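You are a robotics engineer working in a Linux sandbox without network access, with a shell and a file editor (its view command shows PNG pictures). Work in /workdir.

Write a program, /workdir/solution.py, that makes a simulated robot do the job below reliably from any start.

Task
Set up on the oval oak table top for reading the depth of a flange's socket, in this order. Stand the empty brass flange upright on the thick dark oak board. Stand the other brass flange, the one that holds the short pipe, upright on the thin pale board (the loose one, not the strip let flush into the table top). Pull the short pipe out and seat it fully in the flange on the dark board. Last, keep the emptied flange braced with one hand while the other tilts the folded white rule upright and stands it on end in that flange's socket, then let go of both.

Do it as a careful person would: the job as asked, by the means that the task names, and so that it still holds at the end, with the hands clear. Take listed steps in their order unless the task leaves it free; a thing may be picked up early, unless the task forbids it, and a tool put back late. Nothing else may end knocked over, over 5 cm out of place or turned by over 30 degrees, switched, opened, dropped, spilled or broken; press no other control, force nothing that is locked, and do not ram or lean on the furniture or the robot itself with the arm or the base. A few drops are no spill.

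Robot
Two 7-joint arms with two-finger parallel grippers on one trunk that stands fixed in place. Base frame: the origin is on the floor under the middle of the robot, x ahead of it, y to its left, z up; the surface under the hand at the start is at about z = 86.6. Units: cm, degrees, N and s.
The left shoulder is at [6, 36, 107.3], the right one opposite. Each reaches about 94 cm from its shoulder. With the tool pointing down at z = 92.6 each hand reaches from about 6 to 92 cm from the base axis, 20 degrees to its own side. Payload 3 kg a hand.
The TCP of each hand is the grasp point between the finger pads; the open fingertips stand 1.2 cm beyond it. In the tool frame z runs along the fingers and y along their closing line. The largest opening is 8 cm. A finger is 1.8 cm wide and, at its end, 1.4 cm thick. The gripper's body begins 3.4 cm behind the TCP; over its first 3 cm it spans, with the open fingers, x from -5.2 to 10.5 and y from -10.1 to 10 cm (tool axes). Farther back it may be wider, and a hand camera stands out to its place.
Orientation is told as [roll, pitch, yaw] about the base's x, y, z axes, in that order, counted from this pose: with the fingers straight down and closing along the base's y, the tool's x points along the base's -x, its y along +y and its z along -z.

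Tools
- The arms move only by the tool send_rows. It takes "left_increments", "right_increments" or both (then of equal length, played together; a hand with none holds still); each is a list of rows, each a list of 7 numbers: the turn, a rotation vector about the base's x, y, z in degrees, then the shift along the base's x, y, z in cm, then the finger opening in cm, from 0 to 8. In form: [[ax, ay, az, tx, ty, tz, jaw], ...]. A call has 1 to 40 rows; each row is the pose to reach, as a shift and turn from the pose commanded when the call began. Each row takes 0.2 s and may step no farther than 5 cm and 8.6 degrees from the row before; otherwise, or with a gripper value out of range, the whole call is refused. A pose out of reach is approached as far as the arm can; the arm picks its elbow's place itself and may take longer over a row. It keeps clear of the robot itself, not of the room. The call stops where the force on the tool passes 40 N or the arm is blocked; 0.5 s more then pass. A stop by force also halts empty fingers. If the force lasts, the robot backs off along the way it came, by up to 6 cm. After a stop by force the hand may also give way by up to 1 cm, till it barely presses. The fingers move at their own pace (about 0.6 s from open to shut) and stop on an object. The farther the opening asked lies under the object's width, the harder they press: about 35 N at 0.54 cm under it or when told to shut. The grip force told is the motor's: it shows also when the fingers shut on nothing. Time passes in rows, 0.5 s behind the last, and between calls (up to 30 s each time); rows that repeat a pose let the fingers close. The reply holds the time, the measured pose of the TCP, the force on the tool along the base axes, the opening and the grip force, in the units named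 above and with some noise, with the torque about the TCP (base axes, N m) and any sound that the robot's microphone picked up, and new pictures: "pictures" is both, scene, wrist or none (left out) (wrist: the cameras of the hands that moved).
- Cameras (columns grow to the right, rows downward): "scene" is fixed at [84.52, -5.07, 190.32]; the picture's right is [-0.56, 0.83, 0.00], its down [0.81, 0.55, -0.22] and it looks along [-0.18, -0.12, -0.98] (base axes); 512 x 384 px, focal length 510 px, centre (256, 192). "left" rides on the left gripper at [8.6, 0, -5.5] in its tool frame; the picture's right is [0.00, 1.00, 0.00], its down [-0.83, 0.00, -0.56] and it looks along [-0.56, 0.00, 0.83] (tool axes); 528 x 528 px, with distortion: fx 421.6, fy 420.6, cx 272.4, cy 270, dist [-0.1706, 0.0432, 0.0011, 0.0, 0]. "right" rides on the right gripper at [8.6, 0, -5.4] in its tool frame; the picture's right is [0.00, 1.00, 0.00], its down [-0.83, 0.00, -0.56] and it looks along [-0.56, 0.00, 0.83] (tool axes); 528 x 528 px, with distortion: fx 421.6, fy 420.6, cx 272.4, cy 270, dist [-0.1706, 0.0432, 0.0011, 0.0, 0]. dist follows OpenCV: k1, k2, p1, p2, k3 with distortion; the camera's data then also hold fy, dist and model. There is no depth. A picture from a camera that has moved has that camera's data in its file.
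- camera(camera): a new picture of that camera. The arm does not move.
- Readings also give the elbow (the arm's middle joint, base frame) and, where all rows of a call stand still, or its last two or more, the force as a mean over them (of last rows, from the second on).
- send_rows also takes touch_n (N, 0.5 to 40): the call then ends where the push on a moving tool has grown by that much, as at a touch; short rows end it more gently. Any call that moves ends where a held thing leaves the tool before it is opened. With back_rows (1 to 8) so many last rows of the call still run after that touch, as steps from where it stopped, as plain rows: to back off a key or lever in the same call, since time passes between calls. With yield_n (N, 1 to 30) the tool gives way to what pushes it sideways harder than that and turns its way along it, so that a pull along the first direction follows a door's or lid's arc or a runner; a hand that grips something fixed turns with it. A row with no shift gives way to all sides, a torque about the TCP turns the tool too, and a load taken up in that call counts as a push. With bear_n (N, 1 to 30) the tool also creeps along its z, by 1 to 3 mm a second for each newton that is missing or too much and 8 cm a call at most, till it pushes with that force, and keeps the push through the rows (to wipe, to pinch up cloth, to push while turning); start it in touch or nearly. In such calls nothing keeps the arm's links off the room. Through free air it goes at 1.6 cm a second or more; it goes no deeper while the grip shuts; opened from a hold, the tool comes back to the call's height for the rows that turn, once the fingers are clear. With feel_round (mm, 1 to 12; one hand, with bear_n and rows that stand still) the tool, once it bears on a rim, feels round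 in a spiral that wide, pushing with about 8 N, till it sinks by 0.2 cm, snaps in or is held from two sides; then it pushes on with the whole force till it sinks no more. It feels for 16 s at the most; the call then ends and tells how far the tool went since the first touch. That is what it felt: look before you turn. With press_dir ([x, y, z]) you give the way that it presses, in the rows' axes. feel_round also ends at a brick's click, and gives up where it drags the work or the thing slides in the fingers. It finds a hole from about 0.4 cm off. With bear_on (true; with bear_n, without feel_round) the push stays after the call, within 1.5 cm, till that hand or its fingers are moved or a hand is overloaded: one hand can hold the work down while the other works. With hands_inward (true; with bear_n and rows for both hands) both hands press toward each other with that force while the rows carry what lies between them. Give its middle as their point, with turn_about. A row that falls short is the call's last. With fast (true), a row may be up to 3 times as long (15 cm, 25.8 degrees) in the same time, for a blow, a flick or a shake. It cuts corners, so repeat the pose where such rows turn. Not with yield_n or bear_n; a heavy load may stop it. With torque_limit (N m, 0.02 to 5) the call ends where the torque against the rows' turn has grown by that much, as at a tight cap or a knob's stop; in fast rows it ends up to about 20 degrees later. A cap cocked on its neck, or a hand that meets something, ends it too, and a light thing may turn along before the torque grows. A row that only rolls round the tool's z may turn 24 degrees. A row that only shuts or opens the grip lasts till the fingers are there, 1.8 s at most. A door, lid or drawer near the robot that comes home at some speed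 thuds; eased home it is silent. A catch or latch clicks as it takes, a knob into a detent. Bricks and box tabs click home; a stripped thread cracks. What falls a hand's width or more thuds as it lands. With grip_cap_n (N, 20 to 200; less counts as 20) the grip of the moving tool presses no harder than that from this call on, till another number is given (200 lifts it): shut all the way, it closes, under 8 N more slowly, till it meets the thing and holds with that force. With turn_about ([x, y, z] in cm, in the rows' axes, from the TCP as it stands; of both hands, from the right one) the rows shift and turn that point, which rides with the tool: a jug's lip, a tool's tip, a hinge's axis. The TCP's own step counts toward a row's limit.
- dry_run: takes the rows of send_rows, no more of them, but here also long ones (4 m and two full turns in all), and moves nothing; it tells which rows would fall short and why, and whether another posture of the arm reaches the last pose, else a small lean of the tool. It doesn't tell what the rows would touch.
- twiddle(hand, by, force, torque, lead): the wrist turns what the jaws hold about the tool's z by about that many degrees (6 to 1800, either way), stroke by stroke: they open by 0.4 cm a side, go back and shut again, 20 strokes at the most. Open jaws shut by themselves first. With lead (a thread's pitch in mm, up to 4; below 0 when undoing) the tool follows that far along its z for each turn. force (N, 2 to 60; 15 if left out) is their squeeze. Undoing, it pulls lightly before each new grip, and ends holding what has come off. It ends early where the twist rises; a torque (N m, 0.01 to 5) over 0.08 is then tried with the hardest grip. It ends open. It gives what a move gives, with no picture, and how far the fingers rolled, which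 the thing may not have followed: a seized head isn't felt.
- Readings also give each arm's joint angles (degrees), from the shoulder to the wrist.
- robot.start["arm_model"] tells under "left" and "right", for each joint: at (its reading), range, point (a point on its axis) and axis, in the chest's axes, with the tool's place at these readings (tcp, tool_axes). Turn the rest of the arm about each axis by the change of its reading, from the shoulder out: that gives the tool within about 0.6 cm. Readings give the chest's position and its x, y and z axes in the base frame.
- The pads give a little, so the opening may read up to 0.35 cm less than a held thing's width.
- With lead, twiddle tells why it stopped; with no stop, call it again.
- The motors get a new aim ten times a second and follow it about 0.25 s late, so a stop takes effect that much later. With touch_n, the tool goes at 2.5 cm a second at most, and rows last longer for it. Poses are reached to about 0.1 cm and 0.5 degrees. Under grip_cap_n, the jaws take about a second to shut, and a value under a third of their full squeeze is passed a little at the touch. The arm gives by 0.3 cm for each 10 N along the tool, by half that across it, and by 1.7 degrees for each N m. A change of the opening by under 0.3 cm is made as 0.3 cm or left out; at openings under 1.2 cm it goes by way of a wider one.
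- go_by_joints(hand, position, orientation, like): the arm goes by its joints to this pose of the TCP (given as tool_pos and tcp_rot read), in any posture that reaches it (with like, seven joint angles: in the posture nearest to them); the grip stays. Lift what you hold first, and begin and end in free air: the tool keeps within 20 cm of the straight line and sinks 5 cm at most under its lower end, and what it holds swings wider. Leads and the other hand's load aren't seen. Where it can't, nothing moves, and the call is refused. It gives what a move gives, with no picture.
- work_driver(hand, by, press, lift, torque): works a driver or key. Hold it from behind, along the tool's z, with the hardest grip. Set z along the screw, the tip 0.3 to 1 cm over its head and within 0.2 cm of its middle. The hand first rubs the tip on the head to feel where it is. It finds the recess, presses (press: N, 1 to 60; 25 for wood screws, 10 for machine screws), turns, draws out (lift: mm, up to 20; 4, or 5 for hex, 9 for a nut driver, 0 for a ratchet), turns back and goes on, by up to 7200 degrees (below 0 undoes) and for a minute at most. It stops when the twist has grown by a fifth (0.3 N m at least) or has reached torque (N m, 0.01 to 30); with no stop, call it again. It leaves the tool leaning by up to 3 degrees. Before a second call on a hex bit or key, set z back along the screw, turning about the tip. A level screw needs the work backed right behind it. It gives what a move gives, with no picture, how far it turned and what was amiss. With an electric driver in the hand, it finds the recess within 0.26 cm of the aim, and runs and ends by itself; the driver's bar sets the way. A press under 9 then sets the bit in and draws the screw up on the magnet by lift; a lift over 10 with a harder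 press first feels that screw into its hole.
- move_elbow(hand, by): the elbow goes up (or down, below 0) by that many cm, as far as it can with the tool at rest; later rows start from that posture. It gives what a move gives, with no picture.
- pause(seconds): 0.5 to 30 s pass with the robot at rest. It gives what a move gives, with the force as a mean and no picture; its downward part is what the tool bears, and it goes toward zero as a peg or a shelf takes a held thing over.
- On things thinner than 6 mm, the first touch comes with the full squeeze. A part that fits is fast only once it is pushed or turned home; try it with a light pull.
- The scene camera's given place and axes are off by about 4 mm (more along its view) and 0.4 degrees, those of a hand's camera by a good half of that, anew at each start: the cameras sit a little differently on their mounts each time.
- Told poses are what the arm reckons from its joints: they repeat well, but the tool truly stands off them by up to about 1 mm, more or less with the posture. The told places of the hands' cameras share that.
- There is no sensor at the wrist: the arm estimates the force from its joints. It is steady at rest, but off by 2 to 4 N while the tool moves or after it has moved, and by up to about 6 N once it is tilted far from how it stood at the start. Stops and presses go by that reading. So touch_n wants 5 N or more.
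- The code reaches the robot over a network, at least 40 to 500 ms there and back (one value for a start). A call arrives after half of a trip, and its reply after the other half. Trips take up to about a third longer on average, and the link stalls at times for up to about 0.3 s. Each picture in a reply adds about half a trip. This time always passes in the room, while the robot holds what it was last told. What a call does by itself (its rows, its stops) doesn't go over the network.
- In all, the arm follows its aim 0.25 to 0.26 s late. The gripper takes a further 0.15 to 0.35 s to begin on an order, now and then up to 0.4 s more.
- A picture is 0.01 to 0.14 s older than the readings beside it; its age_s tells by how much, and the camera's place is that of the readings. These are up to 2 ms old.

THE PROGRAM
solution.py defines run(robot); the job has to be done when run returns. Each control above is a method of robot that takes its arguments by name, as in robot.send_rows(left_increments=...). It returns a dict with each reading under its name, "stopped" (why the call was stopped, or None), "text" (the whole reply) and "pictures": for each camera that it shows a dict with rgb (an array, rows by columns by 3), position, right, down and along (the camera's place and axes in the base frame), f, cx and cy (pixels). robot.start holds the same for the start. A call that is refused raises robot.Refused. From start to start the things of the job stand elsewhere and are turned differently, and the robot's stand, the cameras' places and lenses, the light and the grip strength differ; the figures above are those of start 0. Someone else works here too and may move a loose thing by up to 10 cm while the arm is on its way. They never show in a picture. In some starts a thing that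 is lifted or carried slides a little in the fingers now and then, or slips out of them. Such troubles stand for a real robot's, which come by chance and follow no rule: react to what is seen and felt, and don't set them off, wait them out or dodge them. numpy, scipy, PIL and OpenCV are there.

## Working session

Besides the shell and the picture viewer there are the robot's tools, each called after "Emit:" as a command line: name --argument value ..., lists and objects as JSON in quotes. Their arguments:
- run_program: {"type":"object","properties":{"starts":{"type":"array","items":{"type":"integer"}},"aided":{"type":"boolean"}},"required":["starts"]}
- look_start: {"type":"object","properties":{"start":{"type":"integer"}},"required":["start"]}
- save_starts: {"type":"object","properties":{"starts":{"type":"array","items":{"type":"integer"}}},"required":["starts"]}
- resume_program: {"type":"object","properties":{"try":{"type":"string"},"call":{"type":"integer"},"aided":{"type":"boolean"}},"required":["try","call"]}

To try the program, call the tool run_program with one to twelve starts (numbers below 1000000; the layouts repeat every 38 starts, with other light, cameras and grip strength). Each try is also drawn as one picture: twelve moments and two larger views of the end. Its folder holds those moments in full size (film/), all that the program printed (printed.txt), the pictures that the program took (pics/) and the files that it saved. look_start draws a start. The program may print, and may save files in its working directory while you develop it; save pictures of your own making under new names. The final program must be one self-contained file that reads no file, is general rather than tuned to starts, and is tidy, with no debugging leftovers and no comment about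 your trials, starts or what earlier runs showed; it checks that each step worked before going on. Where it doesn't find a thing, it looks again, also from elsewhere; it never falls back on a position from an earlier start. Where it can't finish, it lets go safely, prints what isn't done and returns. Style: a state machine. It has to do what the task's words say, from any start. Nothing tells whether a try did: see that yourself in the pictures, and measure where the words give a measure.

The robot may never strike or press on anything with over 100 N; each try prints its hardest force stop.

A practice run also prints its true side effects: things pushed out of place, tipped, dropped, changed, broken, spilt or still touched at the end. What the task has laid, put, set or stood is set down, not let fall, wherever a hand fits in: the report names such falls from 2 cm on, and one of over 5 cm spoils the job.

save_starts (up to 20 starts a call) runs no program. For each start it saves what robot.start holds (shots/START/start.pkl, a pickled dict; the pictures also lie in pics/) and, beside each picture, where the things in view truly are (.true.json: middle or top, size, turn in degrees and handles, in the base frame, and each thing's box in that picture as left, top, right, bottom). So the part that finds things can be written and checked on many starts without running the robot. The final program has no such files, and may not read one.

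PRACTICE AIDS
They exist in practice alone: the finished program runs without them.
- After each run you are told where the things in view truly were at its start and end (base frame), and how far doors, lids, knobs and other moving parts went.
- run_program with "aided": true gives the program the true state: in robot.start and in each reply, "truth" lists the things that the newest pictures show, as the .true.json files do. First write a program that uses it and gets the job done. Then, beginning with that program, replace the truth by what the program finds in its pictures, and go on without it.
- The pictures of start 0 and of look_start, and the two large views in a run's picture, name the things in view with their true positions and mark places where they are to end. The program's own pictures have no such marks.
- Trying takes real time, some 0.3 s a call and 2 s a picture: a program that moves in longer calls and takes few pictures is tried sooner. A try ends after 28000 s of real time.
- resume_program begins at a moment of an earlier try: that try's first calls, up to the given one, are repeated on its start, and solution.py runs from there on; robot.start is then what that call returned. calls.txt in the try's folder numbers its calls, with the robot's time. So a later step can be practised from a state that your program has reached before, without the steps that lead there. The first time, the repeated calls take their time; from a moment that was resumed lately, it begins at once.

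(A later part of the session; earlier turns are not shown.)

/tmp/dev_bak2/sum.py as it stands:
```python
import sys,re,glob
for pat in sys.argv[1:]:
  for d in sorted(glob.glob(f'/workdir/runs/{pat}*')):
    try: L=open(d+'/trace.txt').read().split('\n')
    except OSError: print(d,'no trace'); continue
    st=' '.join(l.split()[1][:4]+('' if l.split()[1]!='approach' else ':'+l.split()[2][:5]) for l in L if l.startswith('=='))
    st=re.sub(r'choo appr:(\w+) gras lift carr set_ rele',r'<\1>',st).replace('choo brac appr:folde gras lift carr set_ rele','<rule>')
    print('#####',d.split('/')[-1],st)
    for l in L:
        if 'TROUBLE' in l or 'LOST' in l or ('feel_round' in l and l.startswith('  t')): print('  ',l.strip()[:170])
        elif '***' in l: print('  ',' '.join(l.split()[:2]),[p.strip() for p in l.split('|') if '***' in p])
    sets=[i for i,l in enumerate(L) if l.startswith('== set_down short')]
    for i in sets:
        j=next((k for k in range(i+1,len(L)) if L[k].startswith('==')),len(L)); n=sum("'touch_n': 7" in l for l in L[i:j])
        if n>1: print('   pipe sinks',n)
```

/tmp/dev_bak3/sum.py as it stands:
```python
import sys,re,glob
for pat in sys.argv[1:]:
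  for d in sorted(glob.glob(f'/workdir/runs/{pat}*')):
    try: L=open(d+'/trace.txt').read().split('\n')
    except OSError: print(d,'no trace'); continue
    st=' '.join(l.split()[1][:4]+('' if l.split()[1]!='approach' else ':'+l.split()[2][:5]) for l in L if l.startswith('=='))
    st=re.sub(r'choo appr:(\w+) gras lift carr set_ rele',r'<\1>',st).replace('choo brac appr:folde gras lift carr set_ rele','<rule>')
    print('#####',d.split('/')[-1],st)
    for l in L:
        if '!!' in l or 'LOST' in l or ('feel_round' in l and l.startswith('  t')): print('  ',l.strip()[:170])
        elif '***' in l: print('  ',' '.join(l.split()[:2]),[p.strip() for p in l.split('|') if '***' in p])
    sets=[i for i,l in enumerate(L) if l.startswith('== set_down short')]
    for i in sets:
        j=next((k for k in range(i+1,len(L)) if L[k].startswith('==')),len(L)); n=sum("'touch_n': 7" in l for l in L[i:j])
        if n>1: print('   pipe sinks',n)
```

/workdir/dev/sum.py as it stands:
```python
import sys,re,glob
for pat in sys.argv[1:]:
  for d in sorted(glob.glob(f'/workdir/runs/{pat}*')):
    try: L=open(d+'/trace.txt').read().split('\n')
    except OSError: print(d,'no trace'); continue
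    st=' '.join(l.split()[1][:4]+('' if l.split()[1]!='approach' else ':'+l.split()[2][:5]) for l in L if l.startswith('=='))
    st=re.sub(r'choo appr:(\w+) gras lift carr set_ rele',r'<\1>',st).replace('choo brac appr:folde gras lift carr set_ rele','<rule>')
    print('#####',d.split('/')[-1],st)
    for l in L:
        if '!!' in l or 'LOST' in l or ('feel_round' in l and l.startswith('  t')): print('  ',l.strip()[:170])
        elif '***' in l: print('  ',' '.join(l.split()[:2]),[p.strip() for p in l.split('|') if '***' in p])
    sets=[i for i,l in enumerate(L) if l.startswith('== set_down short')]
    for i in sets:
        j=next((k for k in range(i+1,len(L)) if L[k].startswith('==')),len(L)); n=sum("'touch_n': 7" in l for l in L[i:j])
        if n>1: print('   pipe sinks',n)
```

Emit:
run_program --starts '[4,8]' --aided true

```text
start 4: the program ran to its end; ended at 245 s after 97 calls; force stops 0; side effects: none; picture: runs/014_start4/film.png
truly, at the start (base frame, cm): spare flange middle [94.2, -24.2, 93.6], turned -164.0 degrees; dark oak sample middle [74.5, -38.7, 92.3], turned -46.0 degrees; pipe flange middle [87.5, 0.0, 93.6], turned -105.0 degrees; thin test board middle [64.4, -4.9, 91.0], turned -45.0 degrees; short pipe middle [87.5, 0.0, 97.1], turned -125.0 degrees; spare flange socket top [94.2, -24.2, 91.2], turned -176.0 degrees; folding rule middle [60.7, -18.2, 92.1], turned -77.0 degrees; flange socket top [87.5, 0.0, 91.3], turned -135.0 degrees; wireless charger middle [75.3, 12.0, 88.5], turned -143.0 degrees; foam mounting pad middle [75.2, 12.0, 87.2], turned -143.0 degrees
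truly, at the end (base frame, cm): spare flange middle [74.5, -38.8, 97.4], turned -165.0 degrees; dark oak sample middle [74.5, -38.7, 92.3], turned -46.0 degrees; pipe flange middle [65.8, -5.6, 94.8], turned -73.0 degrees; thin test board middle [64.4, -4.9, 91.0], turned -45.0 degrees; short pipe middle [74.6, -38.8, 100.9], turned -92.0 degrees; spare flange socket top [74.5, -38.8, 95.0], turned -177.0 degrees; folding rule middle [65.9, -5.7, 104.2], turned 26.0 degrees; flange socket top [65.8, -5.6, 92.5], turned -102.0 degrees; wireless charger middle [75.3, 12.0, 88.5], turned -143.0 degrees; foam mounting pad middle [75.2, 12.0, 87.2], turned -143.0 degrees; paint brush middle [59.0, 47.0, 86.8], turned 45.0 degrees
All four steps are done.
cpu 43 s, 234 MB, 26 looks

start 8: the program ran to its end; ended at 389 s after 144 calls; force stops 0; side effects: none; picture: runs/014_start8/film.png
truly, at the start (base frame, cm): spare flange middle [72.8, -19.1, 93.6], turned -135.0 degrees; dark oak sample middle [82.4, -37.5, 92.3], turned -85.0 degrees; pipe flange middle [84.0, -3.5, 93.6], turned -105.0 degrees; thin test board middle [60.8, -8.5, 91.0], turned -45.0 degrees; short pipe middle [84.0, -3.5, 97.1], turned -125.0 degrees; spare flange socket top [72.8, -19.1, 91.2], turned -147.0 degrees; folding rule middle [59.1, -27.2, 92.1], turned 139.0 degrees; flange socket top [84.0, -3.5, 91.3], turned -135.0 degrees; wireless charger middle [71.7, 8.4, 88.5], turned -143.0 degrees; foam mounting pad middle [71.6, 8.5, 87.2], turned -143.0 degrees
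truly, at the end (base frame, cm): spare flange middle [82.6, -37.4, 97.4], turned -135.0 degrees; dark oak sample middle [82.4, -37.5, 92.3], turned -85.0 degrees; pipe flange middle [60.7, -8.4, 94.8], turned -105.0 degrees; thin test board middle [60.8, -8.5, 91.0], turned -45.0 degrees; short pipe middle [82.5, -37.4, 100.9], turned -125.0 degrees; spare flange socket top [82.6, -37.4, 95.0], turned -147.0 degrees; folding rule middle [60.7, -8.4, 104.2], turned -154.0 degrees; flange socket top [60.7, -8.4, 92.5], turned -135.0 degrees; paint brush middle [55.5, 43.5, 86.8], turned 45.0 degrees; wireless charger middle [71.7, 8.4, 88.5], turned -143.0 degrees; foam mounting pad middle [71.6, 8.5, 87.2], turned -143.0 degrees
All four steps are done.
cpu 70 s, 276 MB, 39 looks
```

```bash
cd /workdir; cat runs/010_start4/calls.txt | head -40; cat runs/010_start4/printed.txt | head -20; cat dev/tail_dev.py; python3 dev/sum.py 014
```

```text
1 2.8 s go_by_joints
2 4.3 s go_by_joints
3 5.2 s go_by_joints
4 6.1 s send_rows
5 23.1 s go_by_joints
6 24.5 s go_by_joints
7 25.4 s go_by_joints
8 27.3 s send_rows
9 28.2 s send_rows
10 34.8 s send_rows
11 35.6 s send_rows
12 39.0 s pause
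13 43.1 s send_rows
14 44.8 s send_rows
15 45.9 s send_rows
16 46.9 s send_rows
17 48.4 s go_by_joints
18 50.6 s go_by_joints
19 52.3 s go_by_joints
20 53.2 s send_rows
21 56.9 s pause
22 58.0 s send_rows
23 59.0 s send_rows
24 59.9 s send_rows
25 63.7 s pause
26 64.8 s send_rows
27 65.8 s send_rows
28 66.7 s send_rows
29 70.4 s pause
30 71.5 s send_rows
31 72.5 s send_rows
32 73.4 s send_rows
33 77.2 s pause
34 78.2 s send_rows
35 79.3 s send_rows
36 80.2 s send_rows
37 84.0 s pause
38 85.0 s send_rows
39 86.1 s send_rows
40 87.0 s send_rows
grasp: the empty flange is not where it was
choose: no way found to move the empty flange
choose: no way found to move the empty flange
choose: no way found to move the empty flange
choose: no way found to move the empty flange
choose: no way found to move the empty flange
choose: no way found to move the empty flange
Not done: the empty flange is not seen standing on the dark board.
Not done: the pipe flange is not seen standing on the pale board.
Not done: the short pipe is not seen standing in the empty flange.
Not done: the folded rule is not seen standing in the pipe flange.
cpu 26 s, 174 MB, 10 looks


# ---- development harness
import pickle, time, resource
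NAMES={SPARE:'spare flange',HOLDER:'pipe flange',PIPE:'short pipe',DARK:'dark oak sample',PALE:'thin test board',RULE:'folding rule'}
INJECT=@INJECT@
def run(robot):
    job=Job(robot); body=job.body; f=open('trace.txt','w'); log=[]; S={'state':None,'T':{},'prev':{},'t':time.process_time()}
    def P(*a): print(*a,file=f); f.flush()
    for st in 'survey choose draw_near brace approach grasp lift reroute carry set_down put_back release recover finish'.split():
        def wrap(st=st,old=getattr(job,st)):
            S['state']=st; P('==',st,job.name,job.hand,'cpu %.0f'%time.process_time())
            try: return old()
            except Trouble as e: P('!! TROUBLE',e); raise
        setattr(job,st,wrap)
    oldcall=body.call
    rng=np.random.default_rng(int(robot.start['pictures']['scene']['rgb'].sum())); INJ={n:rng.uniform(a,b) for n,a,b in INJECT}
    def injecting(control,**a):
        """drop the load once it has come so far sideways"""
        key=job.hand+'_increments'
        if job.load and job.name in INJ and S['state']=='carry' and len(a.get(key,[]))>2:
            rows=np.array(a[key]); far=np.flatnonzero(length(rows[:,3:5])>INJ[job.name])
            if len(far):
                k=far[0]; last=rows[k-1] if k else rows[0]*0; d0,d1=length(last[3:5]),length(rows[k,3:5]); rows[k,:6]=(last+(rows[k]-last)*(INJ.pop(job.name)-d0)/(d1-d0))[:6]
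                oldcall(control,**{key:rows[:k+1].tolist()})
                P('!! INJECTED slip',job.name,'foot z %.1f'%apply(job.load_poses()[job.name],SKIN[job.name])[:,2].min(),place(job.load_poses()[job.name]).round(1),'after %.1f'%length(rows[k,3:5]))
                oldcall(control,**{key:[[0]*6+[min(8,body.width(job.hand)+0.6)]]*2}); oldcall(control,**{key:[[0]*7]*2})
                return 'injected slip'
        return oldcall(control,**a)
    def call(control,**a):
        st=injecting(control,**a); r=body.reading; h=a.get('hand') or (job.hand if job.hand+'_increments' in a or control=='pause' else other_side(job.hand))
        S['T']={t['name']:t for t in r.get('truth',[])}
        P('  t%.1f'%r['time'],control,h,len(a.get(h+'_increments',[])),{k:v for k,v in a.items() if k in('touch_n','feel_round','bear_n')} or '',r[h+'_tool_pos'],'F',r[h+'_wrist_force'],'w',r[h+'_width'],r[h+'_grasp_force'],st[:150] if st else '',r.get('sound',''))
        if 'feel_round' in a: P('       ',r['text'][-400:].replace('\n',' '))
        for n,tn in NAMES.items():
            if tn in S['T']:
                t=S['T'][tn]; c=np.array(t['centre'],float)
                if n in S['prev'] and (length(c-S['prev'][n][0])>0.15 or t['tilt']!=S['prev'][n][1]):
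                    P('       truth',n,t['centre'],t['yaw'],t['tilt'],t['foot_top_z'],'in hand',apply(inverse(body.tool(job.hand)),c[None])[0].round(1))
                S['prev'][n]=(c,t['tilt'])
        return st
    body.call=call
    oldlook=job.eyes.look; oldfit=job.eyes.find_again
    def again(name,*a):
        t=time.process_time(); oldfit(name,*a); P('       again',name,'found' if name in job.world else 'LOST','unsettled' if name in job.eyes.unsettled else '','%.1fs'%(time.process_time()-t))
    job.eyes.find_again=again
    def look(views,hand,tool,held,everywhere=False):
        e=job.eyes
        rec=dict(pics={c:dict(p,rgb=cv2.imencode('.png',p['rgb'])[1]) for c,p in body.reading['pictures'].items()},balls=views[0].balls,held=held,tool=tool,hand=hand,truth=S['T'],state=S['state'],name=job.name,
                 before=(dict(e.belief.things),dict(e.belief.mounts),e.belief.covariance.copy(),set(e.handled),set(e.unsettled)))
        oldlook(views,hand,tool,held,everywhere); rec['after']=dict(job.world); rec['mounts']=dict(e.belief.mounts); log.append(rec); pickle.dump(rec,open('look%02d.pkl'%(len(log)-1),'wb'))
        s=''; whole=fit_outlines(list(job.world),e.belief,views)
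        for n,T in job.world.items():
            fit=whole.of(n); s+=' | %s %d/%d'%({PIPE:'tube',RULE:'rule',HOLDER:'hold'}.get(n,n.split()[0]),sum(fit.matches),len(fit.matches))
            if NAMES[n] in S['T']:
                t=S['T'][NAMES[n]]; d=place(T)-t['centre']-[0,0,0.04]; s+=' e%.2f'%length(d)+(' ***' if length(d)>0.8 else '')
                if n==job.name or n==job.base in FLANGES: s+=' (%.2f %.2f %.2f tilt %.1f/%d)'%(*d,tilt_of(T),t['tilt'])
        P('     look',len(log)-1,[v.camera[0] for v in views],s)
    job.eyes.look=look
    job.run()
    print('cpu %.0f s, %.0f MB, %d looks'%(time.process_time(),resource.getrusage(0).ru_maxrss/1e3,len(log)))
##### 014_start4 surv <empty> <pipe> <short> <rule> surv choo fini
##### 014_start8 surv <empty> <pipe> <short> <rule> surv <rule> surv choo fini
   look 5 ['rule 20/25 e5.65 ***']
   look 6 ['rule 7/7 e5.68 ***']
   look 7 ['rule 5/8 e5.66 ***']
   look 8 ['rule 8/11 e5.60 ***']
   look 9 ['rule 12/18 e5.56 ***']
   look 10 ['rule 7/12 e5.56 ***']
   look 11 ['rule 7/9 e5.51 ***']
   look 12 ['rule 11/15 e5.51 ***']
   look 13 ['rule 9/12 e5.53 ***']
   look 14 ['rule 38/58 e5.65 ***']
   look 15 ['rule 18/25 e5.67 ***']
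   look 16 ['rule 19/25 e5.67 ***']
   look 17 ['rule 33/51 e5.64 *** (-4.18 3.79 0.02 tilt 89.9/0)']
   look 18 ['rule 38/54 e5.61 *** (-4.15 3.77 0.04 tilt 90.0/0)']
   look 19 ['rule 20/31 e5.56 *** (-4.09 3.77 0.02 tilt 90.0/0)']
   look 20 ['rule 10/16 e5.55 *** (-4.10 3.74 0.02 tilt 90.0/0)']
   look 21 ['rule 9/13 e5.58 *** (-4.24 3.63 -0.02 tilt 89.8/0)']
   look 22 ['rule 8/19 e5.60 *** (-0.62 1.93 5.22 tilt 0.8/72)']
   look 23 ['rule 11/20 e5.67 *** (-0.69 2.04 5.24 tilt 0.9/70)']
   look 24 ['rule 10/15 e5.67 *** (-0.78 2.44 5.06 tilt 0.6/66)']
   look 25 ['rule 15/21 e5.30 *** (-0.82 2.61 4.54 tilt 2.4/66)']
   look 26 ['rule 11/22 e5.25 *** (-0.98 2.80 4.33 tilt 0.3/64)']
   t252.1 send_rows right 2 {'bear_n': 9, 'feel_round': 3} [60.55, -8.78, 105.77] F [0.2, -1.4, -2.2] w 1.68 35.2 stopped in row 2 (right hand): it sank and bears again, or 
   look 27 ['rule 23/24 e0.95 *** (-0.19 0.74 -0.55 tilt 68.3/27)']
   look 28 ['rule 42/64 e1.18 *** (-0.22 0.95 -0.67 tilt 67.6/27)']
   look 29 ['rule 41/53 e1.14 *** (-0.29 0.91 -0.61 tilt 67.5/27)']
   look 30 ['rule 31/41 e1.14 *** (-0.27 0.90 -0.64 tilt 67.5/27)']
   look 31 ['rule 17/23 e1.11 *** (-0.38 0.89 -0.55 tilt 67.5/26)']
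   look 32 ['rule 9/13 e1.18 *** (-0.37 0.98 -0.55 tilt 67.5/26)']
   look 33 ['rule 9/12 e1.21 *** (-0.40 0.94 -0.65 tilt 67.4/26)']
   look 34 ['rule 16/20 e1.07 *** (-0.35 0.81 0.61 tilt 0.3/94)']
   look 35 ['rule 15/21 e1.08 *** (-0.31 0.81 0.64 tilt 0.5/94)']
   look 36 ['rule 10/15 e1.13 *** (-0.33 0.82 0.70 tilt 0.4/94)']
```

```bash
cd /workdir; cat dev/p4_vision.py
```

```text
# ---------------------------------------------------------------- outlines of the things

STRETCH = (np.arange(4) + 0.5) / 4      # where a short stretch of an edge is sampled


def straight_edge(start, end, a, b, pieces, rounding=0.0, crease=True):
    """Samples of an edge between faces with the normals a and b.

    A crease also shows where both faces are in view; other edges only as a silhouette.
    """
    u = (np.arange(pieces)[:, None] + STRETCH)[..., None] / pieces
    return start + u * (end - start), a, b, rounding, crease, np.inf


def round_edge(radius, z, outward, upward, pieces, rounding, crease=False, narrow=np.inf):
    """Samples of a rim; a narrow end face next to it blurs it in coarse pictures."""
    radial = turn(Z, (np.arange(pieces)[:, None] + STRETCH) * 360 / pieces) @ X
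    points = (radius - outward * rounding) * radial + (z - upward * rounding) * Z
    return points, outward * radial, upward * Z, rounding, crease, narrow


def flanks(radius, foot, top, pieces):
    """The sides of a cylinder, as four edges along its axis that are rounded by its radius."""
    return [straight_edge(foot * Z, top * Z, a, np.cross(Z, a), pieces, radius, False) for a in (X, Y, -X, -Y)]


def box_edges(half, piece, fewest):
    edges = []
    for along, a, b in ((X, Y, Z), (Y, Z, X), (Z, X, Y)):
        reach = along * half * 0.94
        for i, j in grid((-1, 1), (-1, 1)):
            middle = (i * a + j * b) * half
            pieces = max(fewest, round(2 * length(reach) / piece))
            edges.append(straight_edge(middle - reach, middle + reach, i * a, j * b, pieces))
    return edges


class Outline:
    """All edges of a thing in its own frame, as stretches by samples."""

    def __init__(self, edges):
        def gather(field, *shape):
            return np.concatenate([np.broadcast_to(edge[field], edge[0].shape[:2] + shape) for edge in edges])

        self.points, self.a, self.b = (gather(field, 3) for field in (0, 1, 2))
        self.rounding, self.crease, self.narrow = (gather(field) for field in (3, 4, 5))
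        self.tangent = np.cross(self.a, self.b)

    def seen_from(self, eye, T, step):
        """Points on the edges, directions across them, and whether they show at this step size."""
        ray = (eye - place(T)) @ axes(T) - self.points
        end_on = np.abs(dot(unit(ray), self.tangent)) > 0.88
        ray -= dot(ray, self.tangent)[..., None] * self.tangent
        sine = np.minimum(self.rounding / (length(ray) + 1e-6), 0.9)[..., None]
        ray = unit(ray)
        across = np.cross(self.tangent, ray)
        a, b, middle = dot(ray, self.a), dot(ray, self.b), unit(self.a + self.b)
        grazing = sine * ray + np.sqrt(1 - sine ** 2) * np.sign(dot(across, middle))[..., None] * across
        silhouette = a * b < 0
        points = self.points + self.rounding[..., None] * np.where(silhouette[..., None], grazing, middle)
        shown = (silhouette | (self.crease & (a > 0) & (b > 0))) & ((b < 0) | (self.narrow > 12 * step))
        return apply(T, points), across @ axes(T).T, shown & ~end_on


FLANGE_OUTLINE = Outline(
    [round_edge(PLATE_RADIUS, -FLANGE_HEIGHT / 2, 1, -1, 14, 0.12),
     round_edge(PLATE_RADIUS - 0.03, PLATE_HEIGHT - FLANGE_HEIGHT / 2, 1, 1, 14, 0.45),
     round_edge(HUB_RADIUS, FLANGE_HEIGHT / 2, 1, 1, 10, 0.3, narrow=HUB_RADIUS - BORE_RADIUS),
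     round_edge(BORE_RADIUS, FLANGE_HEIGHT / 2, -1, 1, 10, 0.12, crease=True)]
    + flanks(HUB_RADIUS - 0.02, -1.2, FLANGE_HEIGHT / 2 - 0.4, 2))
PIPE_OUTLINE = Outline(
    [round_edge(PIPE_RADIUS, end * PIPE_LENGTH / 2, 1, end, 8, 0.03, narrow=0.2) for end in (-1, 1)]
    + [round_edge(PIPE_BORE, end * PIPE_LENGTH / 2, -1, end, 8, 0.03, crease=True) for end in (-1, 1)]
    + flanks(PIPE_RADIUS, -PIPE_LENGTH / 2, PIPE_LENGTH / 2, 5))
OUTLINES = {SPARE: FLANGE_OUTLINE, HOLDER: FLANGE_OUTLINE, PIPE: PIPE_OUTLINE,
            RULE: Outline(box_edges(HALF[RULE], 3.2, 2)),
            DARK: Outline(box_edges(HALF[DARK], 3.5, 1)),
            PALE: Outline(box_edges(HALF[PALE], 3.0, 1))}


def distance_along(name, T, eye, rays, shrink):
    """How far rays from the eye go before they enter a thing; infinite if they miss it."""
    origin, rays = (eye - place(T)) @ axes(T), rays @ axes(T) + 1e-9

    def slabs(low, high):
        a, b = (low + shrink - origin) / rays, (high - shrink - origin) / rays
        return np.minimum(a, b), np.maximum(a, b)

    if name not in STACKS:
        enter, leave = slabs(-HALF[name], HALF[name])
        spans = [(enter.max(-1), leave.min(-1))]
    else:
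        spans, square = [], dot(rays[..., :2], rays[..., :2])
        closest = -(rays[..., :2] @ origin[:2]) / square
        for radius, foot, top in STACKS[name]:
            chord = closest ** 2 - (origin[:2] @ origin[:2] - (radius - shrink) ** 2) / square
            chord = np.sqrt(np.maximum(chord, 0))
            enter, leave = slabs(foot, top)
            spans.append((np.maximum(enter[..., 2], closest - chord), np.minimum(leave[..., 2], closest + chord)))
    return np.min([np.where((0 < enter) & (enter < leave), enter, np.inf) for enter, leave in spans], 0)


# ---------------------------------------------------------------- one picture

# From the logarithms of red, green and blue to lightness, warmth and greenness.
CHANNELS = np.array([[1 / 3, 1 / 3, 1 / 3], [1.2, 0, -1.2], [-1, 2, -1]], np.float32)
COARSE = 4            # pixels to a cell of the map of what is covered


class View:
    """A picture, with its camera and with the balls of the arms that may hide things in it."""

    def __init__(self, camera, picture, balls):
        self.camera, self.balls = camera, balls
        self.told = pose(np.transpose([picture[key] for key in ("right", "down", "along")]), picture["position"])
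        self.pose = self.told
        self.focal = np.array([picture["f"], picture.get("fy", picture["f"])])
        self.centre = np.array([picture["cx"], picture["cy"]])
        self.distortion = np.array(picture.get("dist", np.zeros(5)), float)
        self.colours = np.log(picture["rgb"].astype(np.float32) + 25) @ CHANNELS.T
        self.size = np.array(self.colours.shape[1::-1])
        self.blurs = {}

    @property
    def eye(self):
        return place(self.pose)

    def project(self, points):
        """Pixels of points, and whether they lie in the picture."""
        x, y, z = np.moveaxis((points - self.eye) @ axes(self.pose), -1, 0)
        x, y = x / np.maximum(z, 1), y / np.maximum(z, 1)
        k1, k2, p1, p2, k3 = self.distortion
        r2 = x * x + y * y
        scale = 1 + r2 * (k1 + r2 * (k2 + r2 * k3)) + 2 * (p1 * y + p2 * x)
        pixels = np.stack([x * scale + p2 * r2, y * scale + p1 * r2], -1) * self.focal + self.centre - 0.5
        inside = (z > 1) & ((pixels > 1) & (pixels < self.size - 2)).all(-1)
        return np.where(inside[..., None], pixels, 0), inside

    def pixel_size(self, points):
        return length(points - self.eye) / self.focal[0]

    def sample(self, pixels, blur):
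        level = round(2 * math.log2(max(blur, 0.6)))
        if level not in self.blurs:
            self.blurs[level] = cv2.GaussianBlur(self.colours, (0, 0), 2 ** (level / 2))
        rows = pixels.reshape(len(pixels), -1, 2).astype(np.float32)
        return cv2.remap(self.blurs[level], rows, None, cv2.INTER_LINEAR).reshape(*pixels.shape[:-1], 3)

    def free_range(self, rays, things, shrink):
        """How far rays go before they meet an arm or one of the things."""
        centres, radii = self.balls[0] - self.eye, self.balls[1] + 0.5
        along = rays @ centres.T
        hit = (along > 1) & (dot(centres, centres) - along ** 2 < radii ** 2) & (length(centres) > radii + 1)
        ranges = [np.where(hit, along - radii, np.inf).min(-1)]
        return np.min(ranges + [distance_along(name, T, self.eye, rays, shrink) for name, T in things], 0)

    def cover(self, things):
        """A coarse map of how far the view is free."""
        cells = np.stack(np.meshgrid(*[np.arange(COARSE / 2, size, COARSE) for size in self.size]), -1)
        flat = cv2.undistortPoints(((cells - self.centre) / self.focal).reshape(-1, 1, 2), np.eye(3), self.distortion)
        rays = unit(np.c_[flat[:, 0], np.ones(len(flat))]) @ axes(self.pose).T
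        return self.free_range(rays, things, -0.2).reshape(cells.shape[:2])

    def edge_profiles(self, name, T, things, step, reach):
        """Strength of the picture's edges across each visible stretch of a thing's outline.

        Returns each stretch's middle and direction across, its offsets in cm, and the strengths.
        """
        points, across, shown = OUTLINES[name].seen_from(self.eye, T, max(step, 0.7 * self.pixel_size(place(T))))
        rays = points - self.eye
        shown &= self.free_range(unit(rays), things, 0.22) > length(rays) - 0.4
        steps = np.maximum(step, 0.7 * self.pixel_size(points.mean(1)))
        offsets = steps[:, None] * np.arange(-reach - 1, reach + 2)
        pixels, inside = self.project(points[:, :, None] + offsets[:, None, :, None] * across[:, :, None])
        shown &= inside.all(-1)
        keep = shown.sum(1) >= 3
        if not keep.any():
            return None
        share = shown[keep] / shown[keep].sum(1, keepdims=True)
        blur = 0.8 * np.median(steps[keep] / self.pixel_size(points[keep].mean(1)))
        colours = np.einsum("gs,gsoc->goc", share, self.sample(pixels[keep], blur))
        middles, across = (np.einsum("gs,gsc->gc", share, v[keep]) for v in (points, across))
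        return middles, unit(across), offsets[keep, 1:-1], length(colours[:, 2:] - colours[:, :-2])

    def pipe_mouth(self, T, things):
        """For each spot in view in the pipe's near opening, whether it is dark."""
        end = np.sign((self.eye - place(T)) @ T[:3, 2])
        points = apply(T, ring(0.6 * PIPE_BORE, end * PIPE_LENGTH / 2, 6))
        pixels, shown = self.project(points)
        rays = points - self.eye
        shown &= self.free_range(unit(rays), things, 0.22) > length(rays) - 0.8
        shown &= -end * unit(rays) @ T[:3, 2] > 0.35
        lightness, warmth, _ = self.sample(pixels[None], 0.7)[0].T
        return ((lightness < 4.8) & (warmth < 0.6))[shown]
```

```bash
cd /workdir; cat dev/p4b_eyes.py
```

```text
# ---------------------------------------------------------------- fitting poses to pictures

CAMERAS = ("scene", "left", "right")
SLOTS = {name: slice(6 * i, 6 * i + 6) for i, name in enumerate([*HALF, *CAMERAS])}

# Standard deviations of poses: three shifts, then three turns.
MOUNTING = {"scene": (0.4, 0.4, 0.6, 0.4, 0.4, 0.4), "left": (0.3, 0.3, 0.4, 0.3, 0.3, 0.3),
            "right": (0.3, 0.3, 0.4, 0.3, 0.3, 0.3)}
REMOUNTING = (0.12, 0.12, 0.2, 0.1, 0.1, 0.1)
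ARM_ERROR = (0.08, 0.08, 0.08, 0.08, 0.08, 0.08)
CREEP = (0.025, 0.025, 0.01, 0.02, 0.02, 0.1)
RESTING = (0.8, 0.8, 0.08, 0.15, 0.15, 5.0)
LOOSE = (0.8, 0.8, 0.8, 5.0, 5.0, 5.0)
IN_SOCKET = {PIPE: (0.15, 0.15, 0.05, 1.2, 1.2, 1.0), RULE: (0.5, 0.5, 0.15, 4.0, 4.0, 12.0)}
PINCHED = (0.08, 1.0, 0.08, 1.0, 0.7, 1.0)
STILL_IN_FINGERS = (0.04, 0.02, 0.04, 0.2, 0.4, 0.2)
SLID_IN_FINGERS = (0.3, 0.03, 0.3, 0.4, 2.0, 0.4)
TEMPER, POWER, GATE = 2.0, 0.5, 2.5


@dataclass
class Belief:
    """Poses of the things and mounting errors of the cameras, with their joint covariance."""
    things: dict
    mounts: dict
    covariance: np.ndarray

    def changed(self, change, covariance):
        small = {name: pose(rotation(change[slot][3:]), change[slot][:3]) for name, slot in SLOTS.items()}
        things = {name: pose(axes(small[name]) @ axes(T), place(T) + place(small[name]))
                  for name, T in self.things.items()}
        return Belief(things, {name: T @ small[name] for name, T in self.mounts.items()}, covariance)

    def blurred(self, name, spread):
        """With one thing or camera less sure by this much."""
        covariance = self.covariance.copy()
        covariance[SLOTS[name], SLOTS[name]] += np.diag(np.square(spread))
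        return Belief(self.things, self.mounts, covariance)

    def loosened(self, names, spread, frame):
        """With things less sure by joint shifts along and turns about a frame."""
        modes = np.zeros((len(self.covariance), 6))
        for name in names:
            lever = np.radians(np.cross(axes(frame).T, place(self.things[name]) - place(frame)).T)
            modes[SLOTS[name]] = np.block([[axes(frame), lever], [np.zeros((3, 3)), axes(frame)]]) * spread
        return Belief(self.things, self.mounts, self.covariance + modes @ modes.T)

    def assuming(self, name, T, spread, pivot):
        """With a thing put at this pose, whatever was known of it."""
        covariance = self.covariance.copy()
        covariance[SLOTS[name]], covariance[:, SLOTS[name]] = 0, 0
        belief = Belief({**self.things, name: T}, self.mounts, covariance)
        return belief.blurred(name, CREEP).loosened([name], spread, pose(p=pivot))

    def carrying(self, poses):
        """With things moved to these poses, and what is known of them turned along."""
        turned = np.eye(len(self.covariance))
        for name, T in poses.items():
            turned[SLOTS[name], SLOTS[name]] = np.kron(np.eye(2), axes(T) @ axes(self.things[name]).T)
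        return Belief({**self.things, **poses}, self.mounts, turned @ self.covariance @ turned.T)

    def pinching(self, names, tool):
        """With the first of these things pushed to the middle between the fingers, and the rest along."""
        covariance = self.loosened(names, PINCHED, tool).covariance
        across = np.zeros(len(covariance))
        across[SLOTS[names[0]]][:3] = tool[:3, 1]
        gain = covariance @ across / (across @ covariance @ across + 0.05 ** 2)
        miss = (place(tool) - place(self.things[names[0]])) @ tool[:3, 1]
        return self.changed(gain * miss, covariance - np.outer(gain, across @ covariance))

    def remounted(self, camera, forward):
        """With a camera shifted along its view, and its mounting in doubt again."""
        mounts = {**self.mounts, camera: self.mounts[camera] @ pose(p=forward * Z)}
        return Belief(self.things, mounts, self.covariance).blurred(camera, REMOUNTING)

    def without(self, *names):
        things = {name: T for name, T in self.things.items() if name not in names}
        return Belief(things, self.mounts, self.covariance)

    def swapping(self, one, other):
        names = {one: other, other: one}
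        order = np.r_[tuple(SLOTS[names.get(name, name)] for name in SLOTS)]
        things = {names.get(name, name): T for name, T in self.things.items()}
        return Belief(things, self.mounts, self.covariance[np.ix_(order, order)])


@dataclass
class Fit:
    """A belief, and for each stretch of outline in view its thing and whether it lies on an edge."""
    belief: Belief
    names: tuple = ()
    matches: tuple = ()

    def of(self, name):
        matches = [match for owner, match in zip(self.names, self.matches) if owner == name]
        return Fit(self.belief, (name,) * len(matches), tuple(matches))

    def surplus(self, share):
        return sum(self.matches) - share * len(self.matches)

    @property
    def merit(self):
        """Evidence for the poses if above zero, against them if below."""
        return self.surplus(0.45)

    @property
    def sure(self):
        return self.surplus(0.56) > 1.5

    @property
    def beyond_doubt(self):
        return self.surplus(0.76) > 2.5


def edge_peaks(offsets, strengths):
    """Where each profile has edges, how strong and clear they are, and how wide its steps are."""
    before, at, after = strengths[:, :-2], strengths[:, 1:-1], strengths[:, 2:]
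    step = offsets[:, 1:2] - offsets[:, :1]
    between = np.clip((after - before) / np.maximum(2 * (2 * at - before - after), 1e-6), -1, 1)
    at = at * ((at >= before) & (at > after))
    clear = at ** 2 / (at ** 2 + 0.03 ** 2 + (2 * np.quantile(strengths, 0.3, 1, keepdims=True)) ** 2)
    return offsets[:, 1:-1] + between * step, at, clear, step


def measure_outline(name, belief, view, coarseness):
    """The edges in a picture near a thing's outline, and how that outline moves with the belief."""
    T = belief.things[name]
    view.pose = view.told @ belief.mounts[view.camera]
    profiles = view.edge_profiles(name, T, belief.things.items(), coarseness, 6)
    if profiles is None:
        return None
    points, across, offsets, strengths = profiles
    J = np.zeros((len(points), len(belief.covariance)))
    J[:, SLOTS[name]] = np.c_[across, np.radians(np.cross(points - place(T), across))]
    J[:, SLOTS[view.camera]] = -np.c_[across @ axes(view.pose),
                                      np.radians(np.cross(points - view.eye, across)) @ axes(view.pose)]
    return np.full(len(J), name), J, *edge_peaks(offsets, strengths)


def fit_outlines(names, belief, views):
    """Pull the outlines of things onto the edges in the pictures, from coarse to fine."""
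    information = np.linalg.inv(belief.covariance)
    change, fit = np.zeros(len(information)), Fit(belief)
    for coarseness in (0.2, 0.13, 0.08, 0.05, 0.035):
        parts = [measure_outline(name, fit.belief, view, coarseness) for name in names for view in views]
        if not any(parts):
            continue
        owners, J, misses, strength, clear, step = (np.concatenate(part) for part in zip(*filter(None, parts)))
        targets = misses + (J @ change)[:, None]
        plausible = GATE * np.sqrt(dot(J @ belief.covariance, J))[:, None] + 1.5 * step
        trust, rows = clear / (1 + (targets / plausible) ** 4), np.arange(len(J))
        for width in (4, 2.5, 1.5, 1.5):
            weights = trust / (1 + (misses / (width * step)) ** 2) ** 2
            peak = np.argmax(weights * strength ** POWER, 1)
            weight = (weights / (TEMPER * (step ** 2 + 0.05 ** 2)))[rows, peak]
            covariance = np.linalg.inv(information + J.T * weight @ J)
            change = covariance @ (J.T * weight @ targets[rows, peak])
            misses = targets - (J @ change)[:, None]
        matches = ((np.abs(misses) < 1.2 * step + 0.03) & (clear > 0.3)).any(1)
        fit = Fit(belief.changed(change, covariance), tuple(owners), tuple(matches))
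    for view in views if PIPE in names else ():
        dark = view.pipe_mouth(fit.belief.things[PIPE], fit.belief.things.items())
        fit = Fit(fit.belief, fit.names + (PIPE,) * len(dark), fit.matches + tuple(dark))
    return fit


def best_fit(names, options, views, best=None):
    """The best fit from several beliefs, each with a handicap, and its rank."""
    for belief, handicap in options:
        fit = fit_outlines(names, belief, views)
        if best is None or fit.merit - handicap > best[1]:
            best = fit, fit.merit - handicap
    return best


# ---------------------------------------------------------------- searching for a thing

# Lightness, warmth and greenness of each thing against the table top: from, to.
BRASS = (-1.3, 0.12, 0.07), (0.3, 1.6, 0.6)
TINTS = {SPARE: BRASS, HOLDER: BRASS, PIPE: BRASS,
         DARK: ((-0.9, 0.12, -0.04), (-0.18, 0.6, 0.1)),
         PALE: ((-0.3, -0.06, -0.02), (0.12, 0.12, 0.06)),
         RULE: ((-0.55, -0.35, -0.06), (0.25, -0.04, 0.05))}

WITHIN_REACH = grid(np.arange(44, 114, 0.8), np.arange(-62, 22, 0.8))
TABLE_PATCH = grid(np.arange(64, 100, 2.0), np.arange(-44, 10, 2.0), (TABLE_Z,))


def attitudes(name, fallen):
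    """The way in which a thing usually rests, or the other ways in which a fall may leave it."""
    if name in BOARDS:
        table = [] if fallen else grid(np.arange(0, 180, 5), (0,), (0,))
    elif name == RULE:
        table = grid(np.arange(0, 180, 3), (90,), (90 * fallen,))
        if fallen:
            table = [*table, *grid(np.arange(0, 360, 5), (68, 76, 84), (0, 90))]
    elif not fallen:
        table = [(0, 0, 0), *(grid(np.arange(0, 180, 6), (90,), (0,)) if name == PIPE else [])]
    else:
        tilts = (58, 70, 81) if name == PIPE else (8, 18, 28, 40, 115)
        table = grid(np.arange(0, 360, 12), tilts, (0,))
    return [turn(Z, heading) @ turn(Y, tilt) @ turn(Z, roll) for heading, tilt, roll in table]


def resting_poses(name, R, places, things):
    """Poses of a thing in one attitude over many places, let down onto the table or a board."""
    points = SKIN[name] @ R.T
    heights = np.full(len(places), TABLE_Z - points[:, 2].min())
    for board in BOARDS:
        if board in things and name not in BOARDS:
            T = things[board]
            near = length(places - place(T)[:2]) < length(HALF[board]) + length(HALF[name])
            local = (places[near, None] + points[:, :2] - place(T)[:2]) @ T[:2, :2]
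            over = (np.abs(local) < HALF[board][:2] - 0.8).all(-1)
            tops = np.where(over, T[2, 3] + HALF[board][2] - points[:, 2], 0).max(-1)
            heights[near] = np.maximum(heights[near], tops)
    return pose(R, np.c_[places, heights])


def settled(name, T, things):
    """The pose in which a thing comes to rest from about this pose, and its spread."""
    for flange in FLANGES if name in IN_SOCKET else ():
        if flange in things and in_socket(name, T, things[flange]):
            return shifted(T, (seat(name, flange, things[flange])[2, 3] - T[2, 3]) * Z), IN_SOCKET[name]
    faces = np.array([Z, -Z, X, -X, Y, -Y] if name not in STACKS else [Z, -Z]) @ axes(T).T
    top = faces[np.argmax(faces[:, 2])]
    goal = unit(top * [1, 1, 0]) if name == PIPE and top[2] < 0.7 else Z
    return resting_poses(name, turn_between(top, goal) @ axes(T), place(T)[None, :2], things)[0], RESTING


class Search:
    """Scores very many poses of one thing by its colour and by the edges round it."""

    def __init__(self, name, belief, views):
        self.name, self.things, self.maps = name, belief.things, []
        for view in views:
            view.pose = view.told @ belief.mounts[view.camera]
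            free = view.cover([thing for thing in self.things.items() if thing[0] not in BOARDS])
            pixels, shown = self.visible(view, free, TABLE_PATCH)
            if shown.sum() < 60:
                continue
            table = view.sample(pixels[shown][None], 1.5)[0]
            table = np.median(table[table[:, 0] >= np.median(table[:, 0])], 0)
            blur = 0.3 / np.median(view.pixel_size(TABLE_PATCH[shown]))
            colours = cv2.GaussianBlur(view.colours, (0, 0), blur) - table
            tinted = [((colours > low) & (colours < high)).all(-1) for low, high in (TINTS[name], TINTS[PALE])]
            self.maps.append((view, free, colours, tinted))

    @staticmethod
    def visible(view, free, points):
        pixels, inside = view.project(points)
        pixels = np.rint(pixels).astype(int)
        cells = pixels // COARSE
        return pixels, inside & (free[cells[..., 1], cells[..., 0]] > length(points - view.eye))

    def share_of_tint(self, points, table=False):
        """How many of each set of points show the thing's colour, or that of the table top."""
        right, count = 0, 0
        for view, free, _, tinted in self.maps:
            pixels, shown = self.visible(view, free, points)
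            right = right + (shown & tinted[table][pixels[..., 1], pixels[..., 0]]).sum(-1)
            count = count + shown.sum(-1)
        return right / (count + 0.5)

    def edge_score(self, points, across):
        total, count = 0, 0
        for view, free, colours, _ in self.maps:
            pixels, shown = self.visible(view, free, np.stack([points - 0.45 * across, points + 0.45 * across]))
            one, other = colours[pixels[..., 1], pixels[..., 0]]
            full = 0.06 if self.name == PALE else 0.2
            total = total + (shown.all(0) * np.minimum(length(one - other) / full, 1)).sum(-1)
            count = count + shown.all(0).sum(-1)
        return total / (count + 0.4 * points.shape[-2])

    def best(self, places, fallen, count):
        """The most promising poses that differ from each other."""
        if not self.maps:
            return []
        feet = np.c_[places, np.full(len(places), TABLE_Z)][:, None]
        around = np.concatenate([ring(5, 0, 8), ring(12, 0, 14)])
        places = places[(self.share_of_tint(feet + grid((-1, 0, 1), (-1, 0, 1), (1, 3, 5))) > 0.1)
                        & (self.share_of_tint(feet + around, table=True) > 0.15)]
        probes = 0.6 * SKIN[self.name][::max(1, len(SKIN[self.name]) // 7)]
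        poses, scores = [np.zeros((0, 4, 4))], [np.zeros(0)]
        for R in attitudes(self.name, fallen):
            T = resting_poses(self.name, R, places, self.things)
            tint = self.share_of_tint(apply(T, probes))
            T, tint = T[tint > 0.45], tint[tint > 0.45]
            points, across, facing = OUTLINES[self.name].seen_from(100 * Z, pose(R), 0.2)
            points, across = points[facing.all(1)].mean(1), across[facing.all(1)].mean(1)
            score = np.minimum(tint, 0.8) * self.edge_score(place(T)[:, None] + points, across)
            top = np.argsort(-score)[:200]
            poses.append(T[top])
            scores.append(score[top])
        poses, scores, chosen = np.concatenate(poses), np.concatenate(scores), []
        ends = apply(poses, HALF[self.name] * ([X, -X] if self.name in BOARDS else [Z, -Z]))
        while len(chosen) < count and scores.max(initial=0) > 0:
            i = np.argmax(scores)
            chosen.append(poses[i])
            apart = np.minimum(length(ends - ends[i]).max(1), length(ends - ends[i, ::-1]).max(1))
            scores[apart < (3.0 if self.name in BOARDS else 1.3)] = 0
        return chosen


# ---------------------------------------------------------------- keeping track of the things

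class Eyes:
    """Keeps the belief up to date with new pictures, and searches for what is not where it was."""

    def __init__(self):
        spread = np.concatenate([LOOSE] * len(HALF) + [MOUNTING[camera] for camera in CAMERAS])
        self.belief = Belief({}, dict.fromkeys(CAMERAS, np.eye(4)), np.diag(spread ** 2))
        self.views = []
        self.handled = set()      # things that have been in a hand, and so may have fallen
        self.unsettled = set()    # things that have left the hand and not been seen since

    def took_hold(self, names, tool):
        self.belief = self.belief.pinching(names, tool)

    def left_hand(self, poses):
        """Take note that things have been put down, or have fallen, at about these poses."""
        self.belief.things.update(poses)
        self.handled.update(poses)
        self.unsettled.update(poses)

    def look(self, views, hand, tool, held, everywhere=False):
        """Take in new pictures; `held` are the expected poses of what the hand carries.

        Poses are kept as this hand's arm reckons them, so its errors count as a shift of the room.
        """
        self.views = views
        standing = [name for name in self.belief.things if name not in held]
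        self.belief = self.belief.carrying(held).loosened(standing, ARM_ERROR, tool)
        for name in standing:
            self.belief = self.belief.blurred(name, CREEP)
        for view in views:
            self.belief = self.belief.blurred(view.camera, np.multiply(ARM_ERROR, 0.1 if view.camera == hand else 1))
        fit = self.refine([name for name in standing if name not in self.unsettled], hand)
        if held:
            self.find_in_fingers(held, tool)
        for name in (SPARE, HOLDER, DARK, PIPE, PALE, RULE):
            if name not in held and self.in_doubt(name, fit):
                self.find_again(name, fit.of(name), everywhere)
        things = self.belief.things
        if not self.handled and {SPARE, PIPE} <= set(things) and in_socket(PIPE, things[PIPE], things[SPARE]):
            self.belief = self.belief.swapping(SPARE, HOLDER)

    def refine(self, names, hand):
        """Fit the known things together, allowing for the hand's camera to sit otherwise than thought."""
        options = [(self.belief, 0)] + [(self.belief.remounted(hand, forward), 3) for forward in (-0.25, 0.25)]
        fit, _ = best_fit(names, options, self.views)
        self.belief = fit.belief
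        return fit

    def in_doubt(self, name, fit):
        """Whether a thing is missing, or enough of it is in view and does not fit well."""
        things = self.belief.things
        if name not in things or name in self.unsettled:
            return True
        if name in BOARDS and any(fit.of(flange).sure and stands_on(flange, things[flange], name, things[name])
                                  for flange in FLANGES):
            return False
        return not fit.of(name).sure and len(fit.of(name).matches) >= 10

    def socket_guesses(self, name):
        for flange in [flange for flange in FLANGES if flange in self.belief.things]:
            floor = self.belief.things[flange] @ pose(p=(FLANGE_HEIGHT / 2 - SOCKET_DEPTH) * Z)
            if name == PIPE:
                yield floor @ pose(p=HALF[name] * Z), IN_SOCKET[name], 0
            elif name == RULE and name in self.handled:
                for heading, x, y in grid(range(0, 180, 30), (-12, 0, 12), (-8, 0, 8)):
                    lean = pose(turn(Z, heading) @ rotation([x, y, 0]))
                    yield floor @ lean @ pose(p=HALF[name] * Z), IN_SOCKET[name], 2

    def wedged_guesses(self):
        """Poses of the pipe if it has got stuck on its way into a socket."""
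        for flange in [flange for flange in FLANGES if flange in self.belief.things]:
            for tilt, depth in ((0, 0.0), (0, 2.0), (0, 4.0), (7, 2.5), (14, 1.3), (22, 0.8), (32, 0.5)):
                for heading in range(0, 360, 30) if tilt else (0,):
                    foot = pose(turn(Z, heading) @ turn(Y, tilt), (FLANGE_HEIGHT / 2 - depth) * Z)
                    yield self.belief.things[flange] @ foot @ pose(p=HALF[PIPE] * Z), LOOSE, 5

    def guesses(self, name, last, wide, everywhere):
        """Poses to try, with their spread and a handicap, in rounds from likely to unlikely."""
        areas, others = [WITHIN_REACH] * everywhere, self.belief.without(name)
        if last is not None:
            areas.insert(0, WITHIN_REACH[length(WITHIN_REACH - place(last)[:2]) < 14])
            yield [(*settled(name, last, others.things), 0), *[(last, LOOSE, 6)] * (name in self.handled)]
        yield self.socket_guesses(name)
        if name == PIPE and name in self.handled:
            yield self.wedged_guesses()
        for area in areas if wide else ():
            search = Search(name, others, self.views)
            yield [(T, RESTING, 2) for T in search.best(area, False, 8)]
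            if name in self.handled:
                yield [(T, LOOSE, 6) for T in search.best(area, True, 10)]

    def weigh(self, name, guesses, best):
        options = [(self.belief.assuming(name, T, spread, foot_of(name, T) if spread is IN_SOCKET.get(name) else place(T)),
                    handicap) for T, spread, handicap in guesses]
        return best_fit([name], options, self.views, best)

    def find_again(self, name, support, everywhere):
        """Weigh other poses of a thing against the support for its last one; forget it if none fits."""
        kept = Fit(self.belief, support.names, support.matches)
        best = kept, kept.merit + 2 * bool(kept.matches)
        for guesses in self.guesses(name, self.belief.things.get(name), kept.merit <= 0, everywhere):
            best = self.weigh(name, guesses, best)
            if best[0].beyond_doubt:
                break
        if name == RULE and best[0] is not kept and abs(best[0].belief.things[RULE][2, 2]) < 0.1:
            T = best[0].belief.things[RULE]
            best = self.weigh(name, [(T @ pose(p=slide * Z), RESTING, 2.5) for slide in np.arange(-9, 10, 1.5)], best)
        if best[0].sure:
            self.belief = best[0].belief
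            self.unsettled.discard(name)
        elif kept.merit < -4:
            self.belief = self.belief.without(name)

    def find_in_fingers(self, held, tool):
        """Allow for a held thing to have slid or swung in the fingers."""
        motions = [(pose(p=-slide * Z), 4 + slide) for slide in (0, 0.6, 1.2, 1.8, 2.4, 3.0)]
        motions += [(tool @ pose(turn(Y, swing)) @ inverse(tool), 5) for swing in (-5, 5)]
        if RULE in held:
            motions += [(pose(p=slide * held[RULE][:3, 2]), 7) for slide in (-6, -4, -2, 2, 4, 6)]
            motions += [(tool @ pose(turn(Y, swing)) @ inverse(tool), 6) for swing in (-18, -11, 11, 18)]
        options = [(self.belief.loosened(held, STILL_IN_FINGERS, tool), 0)]
        for motion, handicap in motions:
            moved = self.belief.carrying({name: motion @ self.belief.things[name] for name in held})
            options.append((moved.loosened(held, SLID_IN_FINGERS, tool), handicap))
        fit, _ = best_fit(list(held), options, self.views)
        self.belief = fit.belief if fit.merit > 1 else options[0][0]

    def zero_end(self):
        """The direction of the end at which the lying rule's scale begins, told by its dark band of marks."""
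        T, lighter = self.belief.things[RULE], 0.0
        up = np.sign(T[2, 0])
        spots = grid((HALF[RULE][0] * up,), (0.62 * up,), np.linspace(-9, 9, 12))
        points = apply(T, np.stack([spots, spots * [1, -1, 1]]))
        for view in self.views:
            pixels, inside = view.project(points)
            rays = points - view.eye
            shown = inside & (view.free_range(unit(rays), self.belief.things.items(), 0.3) > length(rays))
            one, other = view.sample(pixels, 0.7)[..., 0]
            lighter += (one - other)[shown.all(0)].sum()
        return -np.sign(lighter) * T[:3, 2]
```

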